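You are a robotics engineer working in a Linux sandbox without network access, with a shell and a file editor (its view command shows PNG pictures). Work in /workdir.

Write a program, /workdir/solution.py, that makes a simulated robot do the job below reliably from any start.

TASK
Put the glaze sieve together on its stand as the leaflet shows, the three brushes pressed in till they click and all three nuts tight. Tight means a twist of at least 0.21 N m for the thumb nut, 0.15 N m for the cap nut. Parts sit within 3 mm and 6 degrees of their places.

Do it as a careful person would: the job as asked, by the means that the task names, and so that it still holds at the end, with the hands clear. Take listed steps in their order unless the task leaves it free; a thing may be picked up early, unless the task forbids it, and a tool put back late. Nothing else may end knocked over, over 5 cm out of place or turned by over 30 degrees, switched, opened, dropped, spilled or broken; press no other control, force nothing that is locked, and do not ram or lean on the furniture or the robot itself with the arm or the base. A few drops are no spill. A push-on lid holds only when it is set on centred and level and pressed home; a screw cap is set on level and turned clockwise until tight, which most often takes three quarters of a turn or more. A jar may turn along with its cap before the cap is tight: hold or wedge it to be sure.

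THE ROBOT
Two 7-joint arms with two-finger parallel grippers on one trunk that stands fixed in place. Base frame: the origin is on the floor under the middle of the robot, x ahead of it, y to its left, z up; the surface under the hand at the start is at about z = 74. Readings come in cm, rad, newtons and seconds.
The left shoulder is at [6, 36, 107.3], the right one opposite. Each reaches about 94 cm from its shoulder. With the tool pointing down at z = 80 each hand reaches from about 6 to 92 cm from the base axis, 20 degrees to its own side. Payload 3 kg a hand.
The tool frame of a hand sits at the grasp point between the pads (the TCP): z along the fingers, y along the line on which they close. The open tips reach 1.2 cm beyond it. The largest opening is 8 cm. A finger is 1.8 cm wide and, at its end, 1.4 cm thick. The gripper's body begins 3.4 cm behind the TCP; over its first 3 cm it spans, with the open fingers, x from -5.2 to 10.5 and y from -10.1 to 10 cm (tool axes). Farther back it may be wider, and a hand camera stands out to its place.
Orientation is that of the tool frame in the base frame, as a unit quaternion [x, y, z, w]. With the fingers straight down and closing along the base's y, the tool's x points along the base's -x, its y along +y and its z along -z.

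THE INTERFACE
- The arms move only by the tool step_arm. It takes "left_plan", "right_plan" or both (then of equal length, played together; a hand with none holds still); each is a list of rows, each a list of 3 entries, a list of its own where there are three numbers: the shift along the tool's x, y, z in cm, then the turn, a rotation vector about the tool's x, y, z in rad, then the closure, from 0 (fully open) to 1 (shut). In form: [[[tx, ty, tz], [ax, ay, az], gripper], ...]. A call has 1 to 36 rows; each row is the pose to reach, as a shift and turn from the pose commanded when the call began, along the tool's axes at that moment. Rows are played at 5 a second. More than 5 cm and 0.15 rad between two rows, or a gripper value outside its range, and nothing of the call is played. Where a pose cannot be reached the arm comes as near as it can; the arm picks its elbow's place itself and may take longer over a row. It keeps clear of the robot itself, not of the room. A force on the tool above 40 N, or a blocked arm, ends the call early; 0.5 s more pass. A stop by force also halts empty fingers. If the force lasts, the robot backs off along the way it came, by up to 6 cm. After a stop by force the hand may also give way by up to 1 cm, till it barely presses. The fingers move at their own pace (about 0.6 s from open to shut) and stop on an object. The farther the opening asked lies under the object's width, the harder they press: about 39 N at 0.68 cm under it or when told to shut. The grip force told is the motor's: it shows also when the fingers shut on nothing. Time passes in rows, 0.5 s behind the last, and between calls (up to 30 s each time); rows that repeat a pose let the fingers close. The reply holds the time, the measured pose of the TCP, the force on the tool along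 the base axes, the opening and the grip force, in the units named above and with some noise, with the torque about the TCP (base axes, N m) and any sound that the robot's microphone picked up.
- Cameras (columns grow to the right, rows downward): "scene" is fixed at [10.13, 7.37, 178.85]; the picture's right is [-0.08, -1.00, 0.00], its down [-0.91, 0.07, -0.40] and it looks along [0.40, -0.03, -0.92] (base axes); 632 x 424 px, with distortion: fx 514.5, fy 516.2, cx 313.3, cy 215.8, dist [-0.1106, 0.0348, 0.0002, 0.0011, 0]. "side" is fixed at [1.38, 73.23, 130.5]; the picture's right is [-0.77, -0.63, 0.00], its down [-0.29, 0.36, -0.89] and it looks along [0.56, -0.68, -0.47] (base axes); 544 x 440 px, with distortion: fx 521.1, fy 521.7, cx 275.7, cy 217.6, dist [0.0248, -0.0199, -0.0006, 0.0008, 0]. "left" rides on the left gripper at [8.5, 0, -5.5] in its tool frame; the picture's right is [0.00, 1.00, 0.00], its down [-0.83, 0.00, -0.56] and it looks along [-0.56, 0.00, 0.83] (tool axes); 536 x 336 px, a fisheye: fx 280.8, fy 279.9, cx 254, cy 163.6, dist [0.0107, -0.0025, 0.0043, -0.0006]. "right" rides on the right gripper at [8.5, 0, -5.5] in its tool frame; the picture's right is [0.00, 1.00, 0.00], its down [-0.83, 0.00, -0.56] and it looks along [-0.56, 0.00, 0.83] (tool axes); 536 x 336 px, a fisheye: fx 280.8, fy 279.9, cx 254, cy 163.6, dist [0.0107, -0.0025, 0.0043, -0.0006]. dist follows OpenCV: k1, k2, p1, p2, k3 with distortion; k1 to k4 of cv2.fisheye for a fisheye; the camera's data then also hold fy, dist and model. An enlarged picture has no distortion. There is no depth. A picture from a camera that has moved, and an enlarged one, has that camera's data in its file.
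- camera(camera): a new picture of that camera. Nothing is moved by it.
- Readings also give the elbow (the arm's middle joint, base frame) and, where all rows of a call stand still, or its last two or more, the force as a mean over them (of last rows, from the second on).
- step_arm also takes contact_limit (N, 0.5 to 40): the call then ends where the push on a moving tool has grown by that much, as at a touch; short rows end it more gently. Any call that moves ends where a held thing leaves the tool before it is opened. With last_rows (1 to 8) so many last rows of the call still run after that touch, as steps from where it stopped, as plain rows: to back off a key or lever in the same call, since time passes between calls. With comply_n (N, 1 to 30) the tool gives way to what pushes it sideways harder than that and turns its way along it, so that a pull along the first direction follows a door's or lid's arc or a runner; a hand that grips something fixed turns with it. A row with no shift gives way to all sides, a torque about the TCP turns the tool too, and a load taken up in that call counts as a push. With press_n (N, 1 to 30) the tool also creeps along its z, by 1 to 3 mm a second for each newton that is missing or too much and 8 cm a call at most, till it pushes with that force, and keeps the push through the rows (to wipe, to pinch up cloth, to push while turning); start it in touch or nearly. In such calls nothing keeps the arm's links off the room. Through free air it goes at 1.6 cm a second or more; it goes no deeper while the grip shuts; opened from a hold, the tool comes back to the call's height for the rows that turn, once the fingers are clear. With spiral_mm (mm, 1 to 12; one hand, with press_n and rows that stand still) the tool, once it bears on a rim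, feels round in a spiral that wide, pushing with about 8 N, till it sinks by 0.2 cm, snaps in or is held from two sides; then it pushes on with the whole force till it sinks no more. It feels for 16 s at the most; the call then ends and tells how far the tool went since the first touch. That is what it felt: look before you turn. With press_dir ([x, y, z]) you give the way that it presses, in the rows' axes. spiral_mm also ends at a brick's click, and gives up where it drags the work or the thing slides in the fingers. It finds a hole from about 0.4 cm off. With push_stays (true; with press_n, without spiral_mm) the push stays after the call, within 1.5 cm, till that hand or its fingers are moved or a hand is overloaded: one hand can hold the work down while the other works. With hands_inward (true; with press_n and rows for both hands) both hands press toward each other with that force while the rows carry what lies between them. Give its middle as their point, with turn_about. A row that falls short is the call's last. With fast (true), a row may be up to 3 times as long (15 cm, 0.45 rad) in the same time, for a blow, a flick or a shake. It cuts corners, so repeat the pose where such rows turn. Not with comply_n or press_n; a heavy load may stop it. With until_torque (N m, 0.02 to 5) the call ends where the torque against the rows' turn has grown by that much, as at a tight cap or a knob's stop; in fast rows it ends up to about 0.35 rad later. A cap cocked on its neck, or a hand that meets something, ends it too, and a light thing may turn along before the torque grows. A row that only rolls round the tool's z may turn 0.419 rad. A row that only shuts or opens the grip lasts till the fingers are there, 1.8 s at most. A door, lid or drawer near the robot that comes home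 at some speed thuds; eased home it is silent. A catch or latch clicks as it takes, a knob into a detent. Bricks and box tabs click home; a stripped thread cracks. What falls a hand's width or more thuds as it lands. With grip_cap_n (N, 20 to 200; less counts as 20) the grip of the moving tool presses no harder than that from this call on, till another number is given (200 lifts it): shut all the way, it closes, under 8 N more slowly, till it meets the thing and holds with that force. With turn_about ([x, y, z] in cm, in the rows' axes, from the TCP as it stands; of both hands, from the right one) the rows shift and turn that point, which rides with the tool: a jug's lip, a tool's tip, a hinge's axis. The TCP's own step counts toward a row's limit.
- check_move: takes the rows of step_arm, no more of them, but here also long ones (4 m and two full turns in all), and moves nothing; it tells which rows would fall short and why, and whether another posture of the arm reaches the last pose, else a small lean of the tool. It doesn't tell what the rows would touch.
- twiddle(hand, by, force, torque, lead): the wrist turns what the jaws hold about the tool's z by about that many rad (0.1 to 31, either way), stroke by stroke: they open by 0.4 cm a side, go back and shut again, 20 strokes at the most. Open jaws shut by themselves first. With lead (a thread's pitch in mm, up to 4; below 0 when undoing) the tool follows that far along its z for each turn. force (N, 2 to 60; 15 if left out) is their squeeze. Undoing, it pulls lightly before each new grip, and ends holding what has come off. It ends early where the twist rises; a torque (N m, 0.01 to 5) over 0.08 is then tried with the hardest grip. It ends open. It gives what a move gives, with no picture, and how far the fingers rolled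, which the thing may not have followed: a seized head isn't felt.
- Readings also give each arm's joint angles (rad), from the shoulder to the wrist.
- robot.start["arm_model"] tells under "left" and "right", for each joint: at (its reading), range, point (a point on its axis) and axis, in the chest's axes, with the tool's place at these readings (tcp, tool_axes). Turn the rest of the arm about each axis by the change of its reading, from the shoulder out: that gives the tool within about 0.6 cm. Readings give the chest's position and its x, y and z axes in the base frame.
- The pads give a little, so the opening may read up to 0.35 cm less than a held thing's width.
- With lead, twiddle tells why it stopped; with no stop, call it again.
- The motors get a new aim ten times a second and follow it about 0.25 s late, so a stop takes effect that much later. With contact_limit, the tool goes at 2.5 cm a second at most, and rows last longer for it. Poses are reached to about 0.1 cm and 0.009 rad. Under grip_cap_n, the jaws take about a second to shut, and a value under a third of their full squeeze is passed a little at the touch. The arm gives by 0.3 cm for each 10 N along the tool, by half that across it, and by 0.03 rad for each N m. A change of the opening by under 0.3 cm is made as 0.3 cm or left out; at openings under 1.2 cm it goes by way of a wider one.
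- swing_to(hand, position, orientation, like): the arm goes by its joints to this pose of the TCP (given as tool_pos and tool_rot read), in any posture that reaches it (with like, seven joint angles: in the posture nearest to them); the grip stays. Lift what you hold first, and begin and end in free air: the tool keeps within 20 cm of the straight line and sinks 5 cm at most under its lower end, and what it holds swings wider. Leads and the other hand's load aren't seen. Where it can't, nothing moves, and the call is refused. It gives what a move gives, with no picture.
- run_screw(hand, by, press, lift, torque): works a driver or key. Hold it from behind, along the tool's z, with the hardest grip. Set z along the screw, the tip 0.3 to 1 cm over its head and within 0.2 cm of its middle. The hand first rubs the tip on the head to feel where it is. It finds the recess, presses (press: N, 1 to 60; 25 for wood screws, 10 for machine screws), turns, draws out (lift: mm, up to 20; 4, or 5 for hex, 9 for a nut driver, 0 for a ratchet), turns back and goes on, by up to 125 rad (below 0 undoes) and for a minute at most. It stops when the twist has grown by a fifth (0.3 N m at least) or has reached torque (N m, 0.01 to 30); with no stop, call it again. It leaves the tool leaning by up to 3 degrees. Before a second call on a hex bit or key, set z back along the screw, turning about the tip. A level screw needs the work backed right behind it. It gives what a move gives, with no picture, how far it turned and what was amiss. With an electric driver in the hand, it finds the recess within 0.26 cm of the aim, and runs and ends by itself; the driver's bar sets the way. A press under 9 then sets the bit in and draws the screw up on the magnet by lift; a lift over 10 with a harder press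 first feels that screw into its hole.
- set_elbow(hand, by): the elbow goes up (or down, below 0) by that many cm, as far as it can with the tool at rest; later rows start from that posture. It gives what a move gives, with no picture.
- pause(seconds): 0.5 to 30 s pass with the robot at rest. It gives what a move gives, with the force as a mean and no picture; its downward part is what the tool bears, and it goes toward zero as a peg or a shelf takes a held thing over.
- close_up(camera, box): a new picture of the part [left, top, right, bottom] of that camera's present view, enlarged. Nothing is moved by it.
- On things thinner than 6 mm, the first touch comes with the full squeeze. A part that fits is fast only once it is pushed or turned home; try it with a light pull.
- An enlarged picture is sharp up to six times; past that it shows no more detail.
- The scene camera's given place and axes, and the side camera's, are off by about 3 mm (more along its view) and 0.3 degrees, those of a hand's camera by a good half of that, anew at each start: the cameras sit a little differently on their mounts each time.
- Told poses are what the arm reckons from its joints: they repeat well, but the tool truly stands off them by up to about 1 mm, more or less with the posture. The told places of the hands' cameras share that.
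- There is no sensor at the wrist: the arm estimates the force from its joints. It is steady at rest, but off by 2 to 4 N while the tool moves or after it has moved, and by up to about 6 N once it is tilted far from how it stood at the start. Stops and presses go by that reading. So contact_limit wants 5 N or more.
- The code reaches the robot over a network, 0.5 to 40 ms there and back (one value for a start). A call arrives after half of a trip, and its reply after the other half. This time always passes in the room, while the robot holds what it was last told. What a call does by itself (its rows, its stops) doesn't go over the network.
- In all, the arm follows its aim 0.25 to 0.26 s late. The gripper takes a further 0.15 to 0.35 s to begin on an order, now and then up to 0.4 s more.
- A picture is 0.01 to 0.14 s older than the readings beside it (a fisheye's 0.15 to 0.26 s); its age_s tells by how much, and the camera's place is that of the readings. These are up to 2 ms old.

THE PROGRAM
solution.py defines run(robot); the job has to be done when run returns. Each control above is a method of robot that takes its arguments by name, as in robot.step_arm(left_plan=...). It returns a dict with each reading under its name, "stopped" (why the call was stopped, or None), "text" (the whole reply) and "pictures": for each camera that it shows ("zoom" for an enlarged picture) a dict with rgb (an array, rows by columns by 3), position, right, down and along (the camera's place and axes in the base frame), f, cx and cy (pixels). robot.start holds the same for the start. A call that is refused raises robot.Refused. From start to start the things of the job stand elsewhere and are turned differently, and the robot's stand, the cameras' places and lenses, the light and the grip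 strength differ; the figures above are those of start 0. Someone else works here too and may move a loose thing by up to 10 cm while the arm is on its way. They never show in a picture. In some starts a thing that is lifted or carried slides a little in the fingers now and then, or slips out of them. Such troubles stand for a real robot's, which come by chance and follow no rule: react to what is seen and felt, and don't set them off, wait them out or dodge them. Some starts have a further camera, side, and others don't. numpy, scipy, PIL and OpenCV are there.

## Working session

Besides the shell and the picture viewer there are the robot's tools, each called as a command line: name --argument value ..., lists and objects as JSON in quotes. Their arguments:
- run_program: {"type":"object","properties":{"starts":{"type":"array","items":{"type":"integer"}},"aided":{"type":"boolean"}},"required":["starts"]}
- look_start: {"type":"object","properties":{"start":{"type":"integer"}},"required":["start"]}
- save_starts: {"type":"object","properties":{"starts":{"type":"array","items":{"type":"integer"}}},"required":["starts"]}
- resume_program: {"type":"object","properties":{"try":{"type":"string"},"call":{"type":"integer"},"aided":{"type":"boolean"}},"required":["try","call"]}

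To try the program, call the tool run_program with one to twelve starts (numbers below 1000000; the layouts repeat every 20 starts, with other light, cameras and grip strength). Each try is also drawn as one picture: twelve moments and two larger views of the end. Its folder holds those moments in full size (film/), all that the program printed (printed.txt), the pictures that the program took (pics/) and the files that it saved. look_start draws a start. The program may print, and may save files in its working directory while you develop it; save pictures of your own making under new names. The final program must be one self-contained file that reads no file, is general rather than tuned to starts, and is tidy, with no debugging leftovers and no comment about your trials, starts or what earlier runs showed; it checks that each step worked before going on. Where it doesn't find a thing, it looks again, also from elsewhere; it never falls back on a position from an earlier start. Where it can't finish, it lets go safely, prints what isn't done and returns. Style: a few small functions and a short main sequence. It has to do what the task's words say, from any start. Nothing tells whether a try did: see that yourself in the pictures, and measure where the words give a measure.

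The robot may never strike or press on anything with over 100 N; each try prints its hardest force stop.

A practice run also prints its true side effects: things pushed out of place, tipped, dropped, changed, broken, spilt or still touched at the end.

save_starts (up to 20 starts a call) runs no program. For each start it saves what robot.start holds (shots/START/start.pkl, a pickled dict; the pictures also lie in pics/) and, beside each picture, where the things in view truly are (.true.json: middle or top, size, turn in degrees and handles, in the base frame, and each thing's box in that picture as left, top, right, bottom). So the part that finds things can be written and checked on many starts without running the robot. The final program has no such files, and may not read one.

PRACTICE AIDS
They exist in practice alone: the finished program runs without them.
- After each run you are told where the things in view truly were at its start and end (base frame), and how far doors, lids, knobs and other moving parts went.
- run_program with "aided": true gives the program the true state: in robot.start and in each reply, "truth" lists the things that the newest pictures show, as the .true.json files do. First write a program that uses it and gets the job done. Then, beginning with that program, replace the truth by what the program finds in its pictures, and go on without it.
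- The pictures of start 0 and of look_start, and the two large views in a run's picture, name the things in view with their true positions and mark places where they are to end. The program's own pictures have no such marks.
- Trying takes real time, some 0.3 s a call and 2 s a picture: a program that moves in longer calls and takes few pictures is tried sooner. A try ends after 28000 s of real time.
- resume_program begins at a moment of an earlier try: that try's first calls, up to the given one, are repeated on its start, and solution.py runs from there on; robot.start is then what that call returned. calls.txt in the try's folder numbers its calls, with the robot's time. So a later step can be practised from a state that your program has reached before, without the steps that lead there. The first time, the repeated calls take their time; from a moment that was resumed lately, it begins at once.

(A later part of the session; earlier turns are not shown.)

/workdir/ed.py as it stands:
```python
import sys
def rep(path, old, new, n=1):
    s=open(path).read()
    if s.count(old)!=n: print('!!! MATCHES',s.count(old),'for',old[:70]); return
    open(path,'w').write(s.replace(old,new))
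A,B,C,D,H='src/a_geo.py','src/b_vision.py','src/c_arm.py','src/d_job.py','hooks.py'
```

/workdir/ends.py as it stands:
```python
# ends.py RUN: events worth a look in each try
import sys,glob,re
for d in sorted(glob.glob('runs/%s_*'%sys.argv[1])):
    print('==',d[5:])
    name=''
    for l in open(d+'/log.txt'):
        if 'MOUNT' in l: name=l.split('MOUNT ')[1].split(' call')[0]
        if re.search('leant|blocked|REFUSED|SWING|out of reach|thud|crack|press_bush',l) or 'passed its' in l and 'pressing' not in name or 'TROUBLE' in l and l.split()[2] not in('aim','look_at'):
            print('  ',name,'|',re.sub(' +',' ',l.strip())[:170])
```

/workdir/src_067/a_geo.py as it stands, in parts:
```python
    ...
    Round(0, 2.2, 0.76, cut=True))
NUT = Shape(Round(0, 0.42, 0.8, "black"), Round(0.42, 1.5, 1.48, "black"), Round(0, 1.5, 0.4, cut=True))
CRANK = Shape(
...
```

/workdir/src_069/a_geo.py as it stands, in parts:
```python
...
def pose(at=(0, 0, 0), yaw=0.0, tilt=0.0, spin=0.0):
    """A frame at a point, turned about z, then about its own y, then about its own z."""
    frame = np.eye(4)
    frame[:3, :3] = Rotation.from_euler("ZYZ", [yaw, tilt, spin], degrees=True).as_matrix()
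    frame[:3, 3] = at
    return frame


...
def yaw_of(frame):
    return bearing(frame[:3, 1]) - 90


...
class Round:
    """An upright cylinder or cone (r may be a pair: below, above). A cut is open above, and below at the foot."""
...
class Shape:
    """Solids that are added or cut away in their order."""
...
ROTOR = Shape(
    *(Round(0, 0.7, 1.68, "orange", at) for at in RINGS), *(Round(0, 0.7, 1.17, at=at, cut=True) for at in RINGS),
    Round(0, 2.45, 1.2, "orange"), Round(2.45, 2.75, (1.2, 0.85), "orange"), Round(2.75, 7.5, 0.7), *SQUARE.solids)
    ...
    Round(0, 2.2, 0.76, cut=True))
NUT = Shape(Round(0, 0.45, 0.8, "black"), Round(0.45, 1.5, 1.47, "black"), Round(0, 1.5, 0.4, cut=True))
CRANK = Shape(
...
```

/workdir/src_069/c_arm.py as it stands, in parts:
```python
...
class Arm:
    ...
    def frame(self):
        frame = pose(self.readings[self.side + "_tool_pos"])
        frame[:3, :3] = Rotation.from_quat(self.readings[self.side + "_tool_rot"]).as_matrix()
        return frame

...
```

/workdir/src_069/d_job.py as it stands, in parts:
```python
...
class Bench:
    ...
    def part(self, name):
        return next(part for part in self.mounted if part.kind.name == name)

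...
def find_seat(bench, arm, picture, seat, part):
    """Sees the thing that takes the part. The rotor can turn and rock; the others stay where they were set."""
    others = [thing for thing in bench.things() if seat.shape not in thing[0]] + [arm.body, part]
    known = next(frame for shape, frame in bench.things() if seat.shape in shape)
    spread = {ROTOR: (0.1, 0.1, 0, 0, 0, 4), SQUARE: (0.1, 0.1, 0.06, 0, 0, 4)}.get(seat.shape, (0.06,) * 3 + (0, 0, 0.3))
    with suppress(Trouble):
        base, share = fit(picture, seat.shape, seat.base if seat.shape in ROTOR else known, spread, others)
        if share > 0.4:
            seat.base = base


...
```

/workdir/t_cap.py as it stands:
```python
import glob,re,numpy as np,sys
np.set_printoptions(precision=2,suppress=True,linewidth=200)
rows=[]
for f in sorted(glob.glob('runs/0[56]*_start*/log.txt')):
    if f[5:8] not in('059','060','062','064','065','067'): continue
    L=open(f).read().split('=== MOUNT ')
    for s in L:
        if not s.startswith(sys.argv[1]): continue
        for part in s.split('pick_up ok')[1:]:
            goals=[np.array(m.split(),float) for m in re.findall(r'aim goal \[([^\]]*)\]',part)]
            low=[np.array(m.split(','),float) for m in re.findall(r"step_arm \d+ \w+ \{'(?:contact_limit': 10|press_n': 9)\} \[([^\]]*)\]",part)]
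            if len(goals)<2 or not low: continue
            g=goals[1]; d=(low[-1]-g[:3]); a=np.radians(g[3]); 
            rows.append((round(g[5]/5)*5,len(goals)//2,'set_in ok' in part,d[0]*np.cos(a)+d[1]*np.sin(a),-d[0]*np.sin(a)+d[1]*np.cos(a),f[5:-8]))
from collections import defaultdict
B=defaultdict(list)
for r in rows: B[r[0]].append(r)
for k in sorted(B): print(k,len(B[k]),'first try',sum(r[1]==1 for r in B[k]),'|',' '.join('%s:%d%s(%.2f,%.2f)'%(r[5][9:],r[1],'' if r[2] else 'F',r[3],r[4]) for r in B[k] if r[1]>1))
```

run_program --starts '[1601,1602,1606,1607,1608,1611,1612,1613,1614,1617,1618,1628]'

```text
start 1601: the program ran to its end; ended at 1468 s after 674 calls; force stops 0; side effects: none; picture: runs/069_start1601/film.png
truly, at the start (base frame, cm): mesh screen middle [41.5, 29.8, 75.8], turned 82.0 degrees; brush rotor middle [60.8, -11.9, 78.9], turned 157.0 degrees; sieve hopper middle [60.6, 36.4, 77.0], turned -115.0 degrees; sieve bridge middle [75.3, -15.0, 74.6], turned -74.0 degrees; brass bush middle [73.9, 3.0, 75.1], turned -21.0 degrees; sieve crank middle [71.0, 15.5, 76.3], turned 81.0 degrees; sieve brush middle [46.9, -15.7, 75.7], turned 107.0 degrees; sieve brush middle [41.6, 14.5, 75.7], turned 77.0 degrees; sieve brush middle [59.2, -22.8, 75.7], turned 106.0 degrees; thumb nut middle [36.6, 6.5, 74.7], turned -140.0 degrees; thumb nut middle [45.3, -22.7, 74.7], turned 30.0 degrees; cap nut middle [47.0, 17.4, 74.9], turned 130.0 degrees; catch bowl middle [56.2, 7.2, 76.3], turned 7.0 degrees; leaflet middle [87.4, 19.5, 87.3], turned -84.0 degrees
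truly, at the end (base frame, cm): mesh screen middle [56.1, 7.2, 82.2], turned 78.0 degrees; brush rotor middle [57.0, 7.3, 87.1], turned -86.0 degrees; sieve hopper middle [56.2, 7.2, 84.0], turned -119.0 degrees; sieve bridge middle [56.3, 7.2, 87.6], turned -84.0 degrees; brass bush middle [56.2, 7.3, 88.1], turned -95.0 degrees; sieve crank middle [56.6, 4.7, 91.9], turned -81.0 degrees; sieve brush middle [54.6, 4.3, 82.7], turned -78.0 degrees; sieve brush middle [54.2, 10.0, 82.7], turned -109.0 degrees; sieve brush middle [59.4, 7.5, 82.6], turned 47.0 degrees; thumb nut middle [55.1, 16.9, 89.0], turned -35.0 degrees; thumb nut middle [57.4, -2.4, 89.0], turned 52.0 degrees; cap nut middle [56.2, 7.2, 91.7], turned 17.0 degrees
The sieve is together.
real 1707 s

start 1602: the program ran to its end; ended at 1643 s after 705 calls; force stops 0; side effects: none; picture: runs/069_start1602/film.png
truly, at the start (base frame, cm): mesh screen middle [39.9, 26.7, 75.8], turned -170.0 degrees; brush rotor middle [43.0, -15.5, 78.9], turned -30.0 degrees; sieve hopper middle [60.2, 35.0, 77.0], turned -56.0 degrees; sieve bridge middle [70.0, -24.0, 74.6], turned -88.0 degrees; brass bush middle [58.6, -13.0, 75.1], turned -155.0 degrees; sieve crank middle [51.3, -35.2, 76.3], turned 98.0 degrees; sieve brush middle [81.4, -28.4, 75.7], turned -111.0 degrees; sieve brush middle [75.6, -15.1, 75.7], turned 36.0 degrees; sieve brush middle [79.8, -22.2, 75.7], turned -157.0 degrees; thumb nut middle [72.9, 1.0, 74.7], turned -166.0 degrees; thumb nut middle [62.9, -20.4, 74.7], turned -136.0 degrees; cap nut middle [45.3, 5.1, 74.9], turned 92.0 degrees; catch bowl middle [57.5, 2.6, 76.3], turned 2.0 degrees
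truly, at the end (base frame, cm): mesh screen middle [57.4, 2.6, 82.2], turned -165.0 degrees; brush rotor middle [58.2, 2.6, 87.1], turned -91.0 degrees; sieve hopper middle [57.5, 2.6, 84.0], turned -92.0 degrees; sieve bridge middle [57.4, 2.7, 87.6], turned -88.0 degrees; brass bush middle [57.4, 2.6, 88.1], turned -132.0 degrees; sieve crank middle [57.6, 0.1, 91.9], turned -85.0 degrees; sieve brush middle [55.7, -0.2, 82.6], turned -23.0 degrees; sieve brush middle [60.7, 2.6, 82.6], turned -153.0 degrees; sieve brush middle [55.8, 5.5, 82.6], turned 109.0 degrees; thumb nut middle [57.2, 12.3, 89.0], turned 20.0 degrees; thumb nut middle [57.9, -7.1, 89.0], turned -106.0 degrees; cap nut middle [57.4, 2.6, 91.7], turned -132.0 degrees
The sieve is together.
real 1929 s

start 1606: the program ran to its end; ended at 1619 s after 738 calls; force stops 0; side effects: none; picture: runs/069_start1606/film.png
truly, at the start (base frame, cm): mesh screen middle [53.6, 22.3, 75.8], turned 107.0 degrees; brush rotor middle [45.3, -23.6, 78.9], turned 113.0 degrees; sieve hopper middle [86.7, 28.8, 77.0], turned 65.0 degrees; sieve bridge middle [64.4, -22.8, 74.6], turned -29.0 degrees; brass bush middle [71.0, -36.6, 75.1], turned 55.0 degrees; sieve crank middle [53.1, 5.7, 76.3], turned -177.0 degrees; sieve brush middle [76.4, 8.5, 75.7], turned -4.0 degrees; sieve brush middle [53.8, -3.5, 75.7], turned -127.0 degrees; sieve brush middle [75.8, -5.6, 75.7], turned 41.0 degrees; thumb nut middle [56.2, -12.1, 74.7], turned 48.0 degrees; thumb nut middle [71.0, 29.9, 74.7], turned -104.0 degrees; cap nut middle [76.1, 13.3, 74.9], turned -59.0 degrees; catch bowl middle [65.3, 4.1, 76.3], turned -7.0 degrees
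truly, at the end (base frame, cm): mesh screen middle [65.3, 4.1, 82.2], turned 101.0 degrees; brush rotor middle [66.1, 4.0, 87.1], turned -99.0 degrees; sieve hopper middle [65.3, 4.0, 84.0], turned 70.0 degrees; sieve bridge middle [65.3, 4.1, 87.6], turned 83.0 degrees; brass bush middle [65.3, 4.0, 88.2], turned 79.0 degrees; sieve crank middle [65.1, 1.6, 91.9], turned -94.0 degrees; sieve brush middle [64.1, 7.2, 82.7], turned 106.0 degrees; sieve brush middle [68.6, 3.6, 82.6], turned -1.0 degrees; sieve brush middle [63.2, 1.6, 82.6], turned 124.0 degrees; thumb nut middle [64.0, -5.5, 89.0], turned 44.0 degrees; thumb nut middle [66.5, 13.7, 89.0], turned 176.0 degrees; cap nut middle [65.3, 4.1, 91.7], turned -99.0 degrees
The sieve is together.
real 1881 s

start 1607: the program ran to its end; ended at 1636 s after 676 calls; force stops 0; side effects: none; picture: runs/069_start1607/film.png
truly, at the start (base frame, cm): mesh screen middle [38.6, 37.7, 75.8], turned 13.0 degrees; brush rotor middle [43.6, -11.4, 78.9], turned -125.0 degrees; sieve hopper middle [56.8, 35.4, 77.0], turned -95.0 degrees; sieve bridge middle [53.6, -14.3, 74.6], turned -96.0 degrees; brass bush middle [39.2, -25.9, 75.1], turned -158.0 degrees; sieve crank middle [68.8, -19.2, 76.3], turned -177.0 degrees; sieve brush middle [30.6, -25.4, 75.7], turned 155.0 degrees; sieve brush middle [42.1, 2.2, 75.7], turned 151.0 degrees; sieve brush middle [69.0, -11.9, 75.7], turned -54.0 degrees; thumb nut middle [61.5, -2.0, 74.7], turned 43.0 degrees; thumb nut middle [60.5, 5.2, 74.7], turned 128.0 degrees; cap nut middle [65.1, 22.6, 74.9], turned -103.0 degrees; leaflet middle [78.1, 14.9, 87.3], turned -90.0 degrees; catch bowl middle [50.7, 12.3, 76.3], turned -1.0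 degrees
truly, at the end (base frame, cm): mesh screen middle [50.7, 12.4, 82.2], turned -5.0 degrees; brush rotor middle [51.5, 12.3, 87.1], turned -95.0 degrees; sieve hopper middle [50.7, 12.3, 84.0], turned -75.0 degrees; sieve bridge middle [50.7, 12.3, 87.6], turned -91.0 degrees; brass bush middle [50.7, 12.3, 88.1], turned -135.0 degrees; sieve crank middle [50.7, 9.9, 91.9], turned -89.0 degrees; sieve brush middle [54.0, 12.1, 82.6], turned 20.0 degrees; sieve brush middle [49.3, 15.4, 82.6], turned 35.0 degrees; sieve brush middle [48.8, 9.7, 82.6], turned 1.0 degrees; thumb nut middle [50.5, 2.6, 89.0], turned 106.0 degrees; thumb nut middle [50.8, 22.0, 89.0], turned -129.0 degrees; cap nut middle [50.7, 12.4, 91.7], turned 111.0 degrees
The sieve is together.
real 1977 s

start 1608: the program ran to its end; ended at 1603 s after 681 calls; force stops 0; side effects: none; picture: runs/069_start1608/film.png
truly, at the start (base frame, cm): mesh screen middle [51.3, 29.7, 75.8], turned -103.0 degrees; brush rotor middle [41.6, -1.3, 78.9], turned 176.0 degrees; sieve hopper middle [71.9, 38.7, 77.0], turned -93.0 degrees; sieve bridge middle [69.8, -19.4, 74.6], turned -39.0 degrees; brass bush middle [53.9, -23.3, 75.1], turned -133.0 degrees; sieve crank middle [72.4, 23.0, 76.3], turned 38.0 degrees; sieve brush middle [38.4, -23.4, 75.7], turned 7.0 degrees; sieve brush middle [49.0, 10.4, 75.7], turned -4.0 degrees; sieve brush middle [46.1, -17.8, 75.7], turned -127.0 degrees; thumb nut middle [62.3, -1.8, 74.7], turned 70.0 degrees; thumb nut middle [44.6, 20.2, 74.7], turned 159.0 degrees; cap nut middle [49.3, 16.9, 74.9], turned 105.0 degrees; catch bowl middle [60.7, 13.2, 76.3], turned -13.0 degrees; leaflet middle [90.4, 7.9, 87.3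], turned -103.0 degrees
truly, at the end (base frame, cm): mesh screen middle [60.6, 13.2, 82.2], turned -121.0 degrees; brush rotor middle [61.4, 13.0, 87.1], turned -106.0 degrees; sieve hopper middle [60.6, 13.2, 84.0], turned -101.0 degrees; sieve bridge middle [60.6, 13.2, 87.6], turned 78.0 degrees; brass bush middle [60.6, 13.2, 88.2], turned -117.0 degrees; sieve crank middle [60.1, 10.8, 91.9], turned -100.0 degrees; sieve brush middle [63.7, 12.3, 82.6], turned -29.0 degrees; sieve brush middle [59.7, 16.4, 82.6], turned -110.0 degrees; sieve brush middle [58.2, 10.9, 82.6], turned 26.0 degrees; thumb nut middle [58.5, 3.8, 89.0], turned 46.0 degrees; thumb nut middle [62.8, 22.7, 89.0], turned 121.0 degrees; cap nut middle [60.6, 13.2, 91.7], turned 44.0 degrees
Mishap: the thumb nut slipped out of the fingers.
The sieve is together.
real 1969 s

start 1611: the program ran to its end; ended at 1567 s after 682 calls; force stops 1, the hardest at 40 N; side effects: none; picture: runs/069_start1611/film.png
truly, at the start (base frame, cm): mesh screen middle [48.5, 24.3, 75.8], turned -4.0 degrees; brush rotor middle [54.7, -33.2, 78.9], turned 140.0 degrees; sieve hopper middle [65.3, 28.7, 77.0], turned 99.0 degrees; sieve bridge middle [73.0, -24.2, 74.6], turned -53.0 degrees; brass bush middle [86.4, -18.4, 75.1], turned -94.0 degrees; sieve crank middle [52.4, -12.9, 76.3], turned -116.0 degrees; sieve brush middle [79.9, 18.4, 75.7], turned -163.0 degrees; sieve brush middle [53.3, 5.9, 75.7], turned -151.0 degrees; sieve brush middle [56.1, -21.1, 75.7], turned 47.0 degrees; thumb nut middle [42.3, 10.9, 74.7], turned -9.0 degrees; thumb nut middle [53.1, -1.6, 74.7], turned -179.0 degrees; cap nut middle [70.9, -8.6, 74.9], turned -55.0 degrees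; catch bowl middle [63.0, 7.1, 76.3], turned 9.0 degrees
truly, at the end (base frame, cm): mesh screen middle [63.0, 7.0, 82.2], turned 7.0 degrees; brush rotor middle [63.8, 7.1, 87.1], turned -84.0 degrees; sieve hopper middle [63.0, 6.9, 84.0], turned 133.0 degrees; sieve bridge middle [62.9, 7.0, 87.6], turned 99.0 degrees; brass bush middle [63.0, 7.0, 88.1], turned -125.0 degrees; sieve crank middle [63.5, 4.5, 91.9], turned -79.0 degrees; sieve brush middle [66.3, 7.3, 82.6], turned 160.0 degrees; sieve brush middle [61.7, 4.0, 82.6], turned -82.0 degrees; sieve brush middle [61.1, 9.7, 82.6], turned 90.0 degrees; thumb nut middle [61.5, 16.7, 89.0], turned -11.0 degrees; thumb nut middle [64.6, -2.5, 89.0], turned -175.0 degrees; cap nut middle [63.0, 7.0, 91.7], turned 37.0 degrees
The sieve is together.
real 1829 s

start 1612: the program ran to its end; ended at 1560 s after 651 calls; force stops 1, the hardest at 40 N; side effects: none; picture: runs/069_start1612/film.png
truly, at the start (base frame, cm): mesh screen middle [46.8, 28.5, 75.8], turned -151.0 degrees; brush rotor middle [40.3, -24.5, 78.9], turned -163.0 degrees; sieve hopper middle [66.3, 26.1, 77.0], turned 101.0 degrees; sieve bridge middle [75.4, -34.5, 74.6], turned -91.0 degrees; brass bush middle [47.2, -15.2, 75.1], turned -61.0 degrees; sieve crank middle [66.9, -29.4, 76.3], turned -20.0 degrees; sieve brush middle [73.4, -6.1, 75.7], turned 167.0 degrees; sieve brush middle [50.2, -25.7, 75.7], turned -34.0 degrees; sieve brush middle [55.0, -41.2, 75.7], turned 84.0 degrees; thumb nut middle [72.8, -0.6, 74.7], turned -18.0 degrees; thumb nut middle [41.8, -9.9, 74.7], turned -85.0 degrees; cap nut middle [49.5, -36.6, 74.9], turned 130.0 degrees; catch bowl middle [61.0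, -2.1, 76.3], turned -3.0 degrees
truly, at the end (base frame, cm): mesh screen middle [61.0, -2.0, 82.2], turned -153.0 degrees; brush rotor middle [61.8, -2.1, 87.1], turned -97.0 degrees; sieve hopper middle [60.9, -2.1, 84.0], turned 73.0 degrees; sieve bridge middle [60.9, -2.1, 87.6], turned -93.0 degrees; brass bush middle [61.0, -2.0, 88.1], turned -49.0 degrees; sieve crank middle [60.9, -4.5, 91.9], turned -91.0 degrees; sieve brush middle [59.7, 1.0, 82.6], turned -11.0 degrees; sieve brush middle [59.0, -4.6, 82.6], turned 139.0 degrees; sieve brush middle [64.3, -2.4, 82.6], turned 36.0 degrees; thumb nut middle [61.4, 7.6, 89.0], turned -167.0 degrees; thumb nut middle [60.5, -11.8, 89.0], turned -33.0 degrees; cap nut middle [61.0, -2.0, 91.7], turned 66.0 degrees
The sieve is together.
real 1860 s

start 1613: the program ran to its end; ended at 1532 s after 660 calls; force stops 0; side effects: none; picture: runs/069_start1613/film.png
truly, at the start (base frame, cm): mesh screen middle [53.6, 24.1, 75.8], turned -114.0 degrees; brush rotor middle [51.1, -13.3, 78.9], turned 104.0 degrees; sieve hopper middle [79.5, 24.3, 77.0], turned -5.0 degrees; sieve bridge middle [76.3, -20.1, 74.6], turned -120.0 degrees; brass bush middle [53.3, -31.4, 75.1], turned -118.0 degrees; sieve crank middle [78.0, -5.4, 76.3], turned 170.0 degrees; sieve brush middle [61.8, -18.1, 75.7], turned -107.0 degrees; sieve brush middle [46.1, -23.8, 75.7], turned -24.0 degrees; sieve brush middle [43.3, -34.7, 75.7], turned 22.0 degrees; thumb nut middle [56.9, 7.1, 74.7], turned 165.0 degrees; thumb nut middle [67.0, 26.8, 74.7], turned 158.0 degrees; cap nut middle [44.9, -1.8, 74.9], turned 134.0 degrees; catch bowl middle [66.1, 0.9, 76.3], turned -10.0 degrees
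truly, at the end (base frame, cm): mesh screen middle [66.2, 0.9, 82.2], turned -125.0 degrees; brush rotor middle [67.0, 0.8, 87.1], turned -103.0 degrees; sieve hopper middle [66.1, 0.9, 84.0], turned -2.0 degrees; sieve bridge middle [66.2, 1.0, 87.6], turned -100.0 degrees; brass bush middle [66.1, 0.9, 88.2], turned -116.0 degrees; sieve crank middle [65.8, -1.6, 91.9], turned -98.0 degrees; sieve brush middle [64.0, -1.5, 82.6], turned 81.0 degrees; sieve brush middle [69.4, 0.2, 82.6], turned -93.0 degrees; sieve brush middle [65.2, 4.1, 82.6], turned 88.0 degrees; thumb nut middle [67.8, 10.5, 89.0], turned 60.0 degrees; thumb nut middle [64.4, -8.6, 89.0], turned 114.0 degrees; cap nut middle [66.2, 0.9, 91.7], turned 146.0 degrees
The sieve is together.
real 1891 s

start 1614: the program ran to its end; ended at 1482 s after 678 calls; force stops 0; side effects: none; picture: runs/069_start1614/film.png
truly, at the start (base frame, cm): mesh screen middle [44.5, 14.5, 75.8], turned -178.0 degrees; brush rotor middle [59.9, -35.8, 78.9], turned -89.0 degrees; sieve hopper middle [66.1, 24.3, 77.0], turned -72.0 degrees; sieve bridge middle [68.3, -14.7, 74.6], turned -87.0 degrees; brass bush middle [41.8, -22.0, 75.1], turned 135.0 degrees; sieve crank middle [43.9, -39.0, 76.3], turned -46.0 degrees; sieve brush middle [41.6, -16.2, 75.7], turned 31.0 degrees; sieve brush middle [68.8, -31.0, 75.7], turned 61.0 degrees; sieve brush middle [41.1, -28.0, 75.7], turned 112.0 degrees; thumb nut middle [59.1, 10.1, 74.7], turned 8.0 degrees; thumb nut middle [32.5, -28.1, 74.7], turned 67.0 degrees; cap nut middle [34.1, -15.4, 74.9], turned 8.0 degrees; leaflet middle [86.2, -14.1, 87.3], turned -102.0 degrees; catch bowl middle [54.9, -9.2, 76.3], turned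 -9.0 degrees
truly, at the end (base frame, cm): mesh screen middle [54.9, -9.2, 82.2], turned -170.0 degrees; brush rotor middle [55.7, -9.4, 87.1], turned -101.0 degrees; sieve hopper middle [55.0, -9.2, 84.0], turned -138.0 degrees; sieve bridge middle [54.8, -9.2, 87.6], turned -99.0 degrees; brass bush middle [54.9, -9.3, 88.1], turned 129.0 degrees; sieve crank middle [54.6, -11.7, 91.9], turned -95.0 degrees; sieve brush middle [58.1, -9.8, 82.6], turned -10.0 degrees; sieve brush middle [52.7, -11.7, 82.6], turned -112.0 degrees; sieve brush middle [53.8, -6.1, 82.6], turned -179.0 degrees; thumb nut middle [56.4, 0.4, 89.0], turned -17.0 degrees; thumb nut middle [53.3, -18.8, 89.0], turned 26.0 degrees; cap nut middle [54.9, -9.2, 91.7], turned 95.0 degrees
The sieve is together.
real 1814 s

start 1617: the program ran to its end; ended at 1518 s after 639 calls; force stops 1, the hardest at 40 N; side effects: none; picture: runs/069_start1617/film.png
truly, at the start (base frame, cm): mesh screen middle [47.1, 36.3, 75.8], turned -146.0 degrees; brush rotor middle [60.0, -21.3, 78.9], turned -82.0 degrees; sieve hopper middle [68.0, 32.5, 77.0], turned -64.0 degrees; sieve bridge middle [76.5, -12.4, 74.6], turned -87.0 degrees; brass bush middle [48.1, -13.3, 75.1], turned 168.0 degrees; sieve crank middle [73.9, 15.2, 76.3], turned 68.0 degrees; sieve brush middle [72.9, 2.8, 75.7], turned -67.0 degrees; sieve brush middle [43.9, 12.0, 75.7], turned 98.0 degrees; sieve brush middle [71.1, -11.8, 75.7], turned 149.0 degrees; thumb nut middle [49.5, 3.8, 74.7], turned 76.0 degrees; thumb nut middle [54.2, -12.8, 74.7], turned 169.0 degrees; cap nut middle [55.0, -5.6, 74.9], turned 163.0 degrees
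truly, at the end (base frame, cm): mesh screen middle [62.9, 12.9, 82.2], turned -159.0 degrees; brush rotor middle [63.8, 12.9, 87.1], turned -91.0 degrees; sieve hopper middle [62.9, 13.0, 84.0], turned -30.0 degrees; sieve bridge middle [62.9, 13.0, 87.6], turned -87.0 degrees; brass bush middle [63.0, 12.9, 88.1], turned -132.0 degrees; sieve crank middle [63.1, 10.4, 91.9], turned -86.0 degrees; sieve brush middle [66.2, 12.8, 82.6], turned -27.0 degrees; sieve brush middle [61.3, 15.8, 82.6], turned -93.0 degrees; sieve brush middle [61.3, 10.1, 82.6], turned -120.0 degrees; thumb nut middle [62.4, 22.7, 89.0], turned -26.0 degrees; thumb nut middle [63.4, 3.3, 89.0], turned 167.0 degrees; cap nut middle [62.9, 12.9, 91.7], turned 82.0 degrees
The sieve is together.
real 1747 s

start 1618: the program ran to its end; ended at 1620 s after 698 calls; force stops 0; side effects: none; picture: runs/069_start1618/film.png
truly, at the start (base frame, cm): mesh screen middle [63.4, 34.3, 75.8], turned 15.0 degrees; brush rotor middle [45.8, -16.2, 78.9], turned -94.0 degrees; sieve hopper middle [88.3, 26.2, 77.0], turned -80.0 degrees; sieve bridge middle [71.1, -35.7, 74.6], turned 92.0 degrees; brass bush middle [77.7, -9.9, 75.1], turned 123.0 degrees; sieve crank middle [81.5, 0.3, 76.3], turned 136.0 degrees; sieve brush middle [59.0, -36.6, 75.7], turned 93.0 degrees; sieve brush middle [48.9, -33.6, 75.7], turned 89.0 degrees; sieve brush middle [58.3, 9.0, 75.7], turned 142.0 degrees; thumb nut middle [52.3, 8.0, 74.7], turned 92.0 degrees; thumb nut middle [77.3, 12.2, 74.7], turned 138.0 degrees; cap nut middle [54.7, 1.2, 74.9], turned 15.0 degrees; catch bowl middle [67.8, 1.1, 76.3], turned -11.0 degrees
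truly, at the end (base frame, cm): mesh screen middle [67.9, 1.1, 82.2], turned 13.0 degrees; brush rotor middle [68.7, 0.9, 87.1], turned -104.0 degrees; sieve hopper middle [67.8, 1.1, 84.0], turned -78.0 degrees; sieve bridge middle [67.9, 1.1, 87.6], turned 79.0 degrees; brass bush middle [67.9, 1.1, 88.2], turned 64.0 degrees; sieve crank middle [67.5, -1.3, 91.9], turned -99.0 degrees; sieve brush middle [67.0, 4.3, 82.6], turned 178.0 degrees; sieve brush middle [65.6, -1.2, 82.6], turned -95.0 degrees; sieve brush middle [71.1, 0.3, 82.6], turned -34.0 degrees; thumb nut middle [69.7, 10.6, 89.0], turned 66.0 degrees; thumb nut middle [66.0, -8.4, 89.0], turned 146.0 degrees; cap nut middle [67.9, 1.1, 91.7], turned -76.0 degrees
Mishap: the rotor slipped out of the fingers.
The sieve is together.
real 2115 s

start 1628: the program ran to its end; ended at 1504 s after 629 calls; force stops 0; side effects: none; picture: runs/069_start1628/film.png
truly, at the start (base frame, cm): mesh screen middle [51.3, 29.7, 75.8], turned -103.0 degrees; brush rotor middle [41.6, -1.3, 78.9], turned 176.0 degrees; sieve hopper middle [71.9, 38.7, 77.0], turned -93.0 degrees; sieve bridge middle [69.8, -19.4, 74.6], turned -39.0 degrees; brass bush middle [53.9, -23.3, 75.1], turned -133.0 degrees; sieve crank middle [72.4, 23.0, 76.3], turned 38.0 degrees; sieve brush middle [38.4, -23.4, 75.7], turned 7.0 degrees; sieve brush middle [49.0, 10.4, 75.7], turned -4.0 degrees; sieve brush middle [46.1, -17.8, 75.7], turned -127.0 degrees; thumb nut middle [62.3, -1.8, 74.7], turned 70.0 degrees; thumb nut middle [44.6, 20.2, 74.7], turned 159.0 degrees; cap nut middle [49.3, 16.9, 74.9], turned 105.0 degrees; catch bowl middle [60.7, 13.2, 76.3], turned -13.0 degrees;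 leaflet middle [90.4, 7.9, 87.3], turned -103.0 degrees
truly, at the end (base frame, cm): mesh screen middle [60.6, 13.3, 82.2], turned -125.0 degrees; brush rotor middle [61.4, 13.1, 87.1], turned -105.0 degrees; sieve hopper middle [60.7, 13.2, 84.0], turned -104.0 degrees; sieve bridge middle [60.7, 13.2, 87.6], turned 77.0 degrees; brass bush middle [60.6, 13.3, 88.1], turned -148.0 degrees; sieve crank middle [60.2, 10.9, 91.9], turned -100.0 degrees; sieve brush middle [63.8, 12.5, 82.6], turned -40.0 degrees; sieve brush middle [59.8, 16.5, 82.6], turned -81.0 degrees; sieve brush middle [58.3, 11.0, 82.6], turned 30.0 degrees; thumb nut middle [58.5, 3.8, 89.0], turned 59.0 degrees; thumb nut middle [62.8, 22.7, 89.0], turned 163.0 degrees; cap nut middle [60.6, 13.3, 91.7], turned 118.0 degrees
The sieve is together.
real 1750 s
```

```bash
cd /workdir && sed -i "s/not in('059','060','062','064','065','067')/not in sys.argv[2:]/" t_cap.py; for p in "cap nut" crank "left thumb" "right thumb" brush; do echo $p; python t_cap.py "$p" 069; done; python ends.py 069 2>&1 | cut -c1-220 | tail -14; grep -h "passed its limit" runs/069*/log.txt | cut -c1-170
```

```text
cap nut
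-35 2 first try 1 | 1608:3(0.20,0.10)
-25 1 first try 1 | 
-20 3 first try 3 | 
-10 3 first try 1 | 1612:2(0.01,-0.07) 1613:2(0.25,0.02)
0 3 first try 3 | 
crank
0 8 first try 8 | 
5 1 first try 1 | 
10 3 first try 3 | 
left thumb
-30 1 first try 1 | 
-25 1 first try 1 | 
-10 2 first try 2 | 
0 8 first try 6 | 1601:2(-0.16,-0.02) 1602:2(-0.22,0.04)
right thumb
-35 1 first try 1 | 
-20 3 first try 3 | 
-10 2 first try 0 | 1606:2(-0.13,-0.03) 1614:2(-0.04,-0.01)
0 5 first try 4 | 1618:2(-0.08,0.01)
10 1 first try 1 | 
brush
-35 1 first try 1 | 
5 1 first try 1 | 
10 32 first try 32 | 
15 1 first try 1 | 
20 1 first try 1 | 
== 069_start1602
== 069_start1606
== 069_start1607
== 069_start1608
   left thumb nut | 726 560 set_in TROUBLE the thumb nut slipped out of the fingers
== 069_start1611
   bush | 733 611 step_arm 377 left {'contact_limit': 10} [62.87, 7.15, 89.59] F [0.6, -0.5, 2.5] w 2.92 ['stopped in row 1 (left hand): the force on the tool passed its limit at 4
== 069_start1612
== 069_start1613
== 069_start1614
== 069_start1617
== 069_start1618
   rotor | 375 234 set_in TROUBLE the rotor slipped out of the fingers
== 069_start1628
 733  611   step_arm 377 left {'contact_limit': 10} [62.87, 7.15, 89.59] F [0.6, -0.5, 2.5] w 2.92 ['stopped in row 1 (left hand): the force on the tool passed its limit 
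 503  338   step_arm 219 right {'contact_limit': 22} [58.0, -1.82, 85.5] F [0.1, 0.0, 0.9] w 0.57 ['heard: snap', 'stopped in row 13 (right hand): the force on the tool p
 699  577   step_arm 355 left {'contact_limit': 26} [62.83, 12.94, 90.45] F [-2.7, 0.5, 0.6] w 2.1 ['stopped in row 10 (left hand): the force on the tool passed its limit
```

```bash
cd /workdir && cat > e1.py <<'E'
from ed import *
rep(A,'''NUT = Shape(Round(0, 0.45, 0.8, "black"), Round(0.45, 1.5, 1.47, "black"), Round(0, 1.5, 0.4, cut=True))''','''NUT = Shape(Round(0, 0.42, 0.8, "black"), Round(0.42, 1.5, 1.48, "black"), Round(0, 1.5, 0.4, cut=True))''',1)
E
PYTHONPATH=. python e1.py; for k in 1608 1612 1613; do W=150 ./lg 069 $k "measure_stand" 1 | head -1; W=150 ./lg 069 $k "MOUNT cap" 36 | sed '/leave_seated/q' | grep -v "elbow\| ok$\|in_reach\|aim goal"; done
```

```text
 81 38 fit measure_stand p009 STAND 0.72 [60.54 13.19 74. ] y-12.8 t0.0 d [-0.43 0.01 0. ] 
1303 1166 === MOUNT cap nut call 557
1316 1186 recognise p106 cap nut r2 0.75 [49.25 16.95 74. ] y0.0 t0.0
1316 1186 look_at ok 0.10
1330 1200 fit find_load p107 CAP 0.87 [60.76 13.36 93.51] y-60.8 t0.6 d [0.01 0.03 0. ] 
1330 1200 fit find_seat p107 SQUARE 0.78 [60.61 13.36 82.21] y-162.2 t0.0 d [-0.07 0.07 0.03] 
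1333 1202 fit find_load p108 CAP 0.89 [60.54 13.36 92.59] y-60.7 t1.0 d [-0. 0.04 -0.02] 
1333 1202 fit find_seat p108 SQUARE 0.82 [60.61 13.49 82.2 ] y-161.2 t0.0 d [ 0. 0.14 -0.01] 
1339 1206 step_arm 581 left {'cl': 10} [60.71, 13.5, 93.77] F [1.6, -0.5, 3.1] w 2.51 ["row 8 (left hand): CONTACT
1343 1208 fit find_load p109 CAP 0.89 [60.47 13.47 93.49] y-60.8 t0.4 d [ 0.02 -0.02 0.01] 
1343 1208 fit find_seat p109 SQUARE 0.82 [60.62 13.56 82.26] y-161.4 t0.0 d [0.01 0.07 0.06] 
1346 1210 fit find_load p110 CAP 0.91 [60.57 13.51 92.66] y-60.9 t0.5 d [-0.05 -0.05 0. ] 
1346 1210 fit find_seat p110 SQUARE 0.83 [60.61 13.59 82.23] y-160.9 t0.0 d [-0.01 0.03 -0.03] 
1350 1213 step_arm 589 left {'cl': 10} [60.74, 13.7, 93.77] F [0.6, 0.2, 3.8] w 2.51 ["row 8 (left hand): CONTACT
1394 1230 step_arm 590 left {'press_n': 9} [60.55, 13.76, 93.78] F [2.5, -1.7, 10.3] w 2.51 ['the left tool went since the first touch: [-0.23, 0.08, 
1398 1233 fit find_load p111 CAP 0.89 [60.53 13.66 93.11] y-60.0 t0.2 d [ 0.03 0.01 -0.01] 
1398 1233 fit find_seat p111 SQUARE 0.84 [60.62 13.64 82.25] y-159.8 t0.0 d [0.01 0.05 0.02] 
1401 1235 fit find_load p112 CAP 0.89 [60.62 13.65 92.62] y-59.7 t0.0 d [-0.01 0.02 -0.01] 
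1401 1235 fit find_seat p112 SQUARE 0.85 [60.63 13.66 82.22] y-159.8 t0.0 d [ 0.01 0.03 -0.02] 
1406 1238 step_arm 598 left {'cl': 10} [60.7, 13.64, 93.79] F [2.0, -0.7, 3.3] w 2.51 ["row 8 (left hand): CONTACT
1430 1247 step_arm 599 left {'press_n': 9} [60.64, 13.26, 93.23] F [1.8, -1.0, 4.6] w 2.51 ['the left tool went since the first touch: [-0.09, -0.4, -
1434 1251 fit is_seated p113 CAP 0.81 [60.67 13.4 91.43] y-59.7 t0.8 d [ 0.04 -0.27 0.03] 
1434 1251 fit is_seated p113 CAP 0.81 [60.67 13.39 91.43] y-59.7 t0.8 d [ 0.04 -0.27 0.11] 
 66 37 fit measure_stand p009 STAND 0.70 [60.82 -2.1 74. ] y-2.7 t0.0 d [-0.19 -0.28 0. ] 
1257 1163 === MOUNT cap nut call 531
1267 1175 recognise p101 cap nut r2 0.74 [ 49.32 -36.75 74. ] y0.0 t0.0
1267 1175 look_at ok 0.29
1281 1190 fit find_load p102 CAP 0.74 [61. -1.97 93.48] y35.1 t2.5 d [ 0.01 -0. 0.05] 
1281 1190 fit find_seat p102 SQUARE 0.71 [60.83 -2.12 82.08] y-36.4 t0.0 d [-0.16 -0.2 -0.07] 
1285 1192 fit find_load p103 CAP 0.76 [60.81 -2.05 92.55] y35.1 t0.4 d [-0.03 0.07 -0.04] 
1285 1192 fit find_seat p103 SQUARE 0.70 [60.79 -2.15 82.08] y-36.2 t0.0 d [-0.04 -0.03 -0. ] 
1290 1195 step_arm 552 right {'cl': 10} [60.86, -2.24, 93.59] F [1.8, 0.0, 0.7] w 2.51 ["row 8 (right hand): CONTACT
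1293 1198 fit find_load p104 CAP 0.73 [60.75 -2.24 93.52] y35.1 t0.1 d [-0. -0.04 -0.01] 
1293 1198 fit find_seat p104 SQUARE 0.65 [60.86 -2.15 82.12] y-37.4 t0.0 d [0.07 0. 0.05] 
1297 1200 fit find_load p105 CAP 0.73 [60.9 -2.1 92.61] y35.1 t0.3 d [0.03 0.01 0.01] 
1297 1200 fit find_seat p105 SQUARE 0.70 [60.87 -2.15 82.15] y-37.9 t0.0 d [0.01 0. 0.03] 
1302 1203 step_arm 560 right {'cl': 10} [60.86, -2.25, 93.08] F [0.4, -0.7, 3.8] w 2.51 []
1308 1207 fit is_seated p106 CAP 0.74 [60.84 -2.13 91.39] y35.1 t2.2 d [-0.03 0.01 -0.01] 
1308 1207 fit is_seated p106 CAP 0.75 [60.83 -2.14 91.4 ] y35.1 t2.4 d [-0.04 0. 0.01] 
 58 33 fit measure_stand p009 STAND 0.73 [66.17 0.86 74. ] y-10.0 t0.0 d [ 1.05 -0.25 0. ] 
1215 1142 === MOUNT cap nut call 550
1223 1153 recognise p103 cap nut r2 0.69 [45.01 -1.85 74. ] y0.0 t0.0
1223 1153 look_at ok 0.03
1237 1166 fit find_load p104 CAP 0.81 [66.33 0.98 93.41] y2.1 t1.4 d [ 0. 0.12 -0.06] 
1237 1166 fit find_seat p104 SQUARE 0.67 [66.28 0.88 82.21] y-160.0 t0.0 d [ 0. -0.01 0.03] 
1240 1168 fit find_load p105 CAP 0.81 [66.31 0.96 92.6 ] y2.2 t0.5 d [-0. 0.01 -0. ] 
1240 1168 fit find_seat p105 SQUARE 0.70 [66.27 0.85 82.24] y-161.9 t0.0 d [-0.01 -0.03 0.03] 
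1247 1172 step_arm 573 right {'cl': 10} [66.3, 0.74, 93.64] F [-4.3, -1.1, 0.6] w 2.46 ["row 8 (right hand): CONTACT
1252 1175 fit find_load p106 CAP 0.81 [66.24 0.86 93.47] y2.0 t0.3 d [0.02 0.02 0. ] 
1252 1175 fit find_seat p106 SQUARE 0.68 [66.29 0.85 82.26] y-162.1 t0.0 d [ 0.02 -0.01 0.02] 
1255 1177 fit find_load p107 CAP 0.80 [66.25 0.84 92.65] y2.2 t0.2 d [-0.02 -0.02 0.02] 
1256 1177 fit find_seat p107 SQUARE 0.72 [66.26 0.81 82.28] y-162.5 t0.0 d [-0.03 -0.03 0.02] 
1264 1182 step_arm 584 right {'cl': 10} [66.27, 0.75, 93.64] F [-1.3, 0.1, 0.3] w 2.46 ["row 8 (right hand): CONTACT
1278 1186 step_arm 585 right {'press_n': 9} [66.21, 1.0, 93.11] F [-2.4, 0.5, 1.7] w 2.46 ['the right tool went since the first touch: [-0.03, 0.26, -
1282 1190 fit is_seated p108 CAP 0.70 [66.28 0.68 91.59] y2.2 t1.0 d [ 0.02 -0.14 0.19] 
1282 1190 fit is_seated p108 CAP 0.70 [66.28 0.68 91.59] y2.2 t1.0 d [ 0.02 -0.14 0.22] 
```

```bash
cd /workdir && cat > e1.py <<'E'
from ed import *
rep(D,'''    """Sees the thing that takes the part. The rotor can turn and rock; the others stay where they were set."""''','''    """Sees the thing that takes the part, near to where it was set. Only the rotor can turn and rock."""''',1)
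rep(D,'''    known = next(frame for shape''','''    place = next(frame[:3, 3] for shape''',1)
rep(D,'''seat.base if seat.shape in ROTOR else known, spread''','''pose(place, yaw_of(seat.base)), spread''',1)
E
PYTHONPATH=. python e1.py; grep -n "def find_seat" -A10 src/d_job.py; ./build.sh dev; cp -r src src_070
```

```text
429:def find_seat(bench, arm, picture, seat, part):
430-    """Sees the thing that takes the part, near to where it was set. Only the rotor can turn and rock."""
431-    others = [thing for thing in bench.things() if seat.shape not in thing[0]] + [arm.body, part]
432-    place = next(frame[:3, 3] for shape, frame in bench.things() if seat.shape in shape)
433-    spread = {ROTOR: (0.1, 0.1, 0, 0, 0, 4), SQUARE: (0.1, 0.1, 0.06, 0, 0, 4)}.get(seat.shape, (0.06,) * 3 + (0, 0, 0.3))
434-    with suppress(Trouble):
435-        base, share = fit(picture, seat.shape, pose(place, yaw_of(seat.base)), spread, others)
436-        if share > 0.4:
437-            seat.base = base
438-
439-
```

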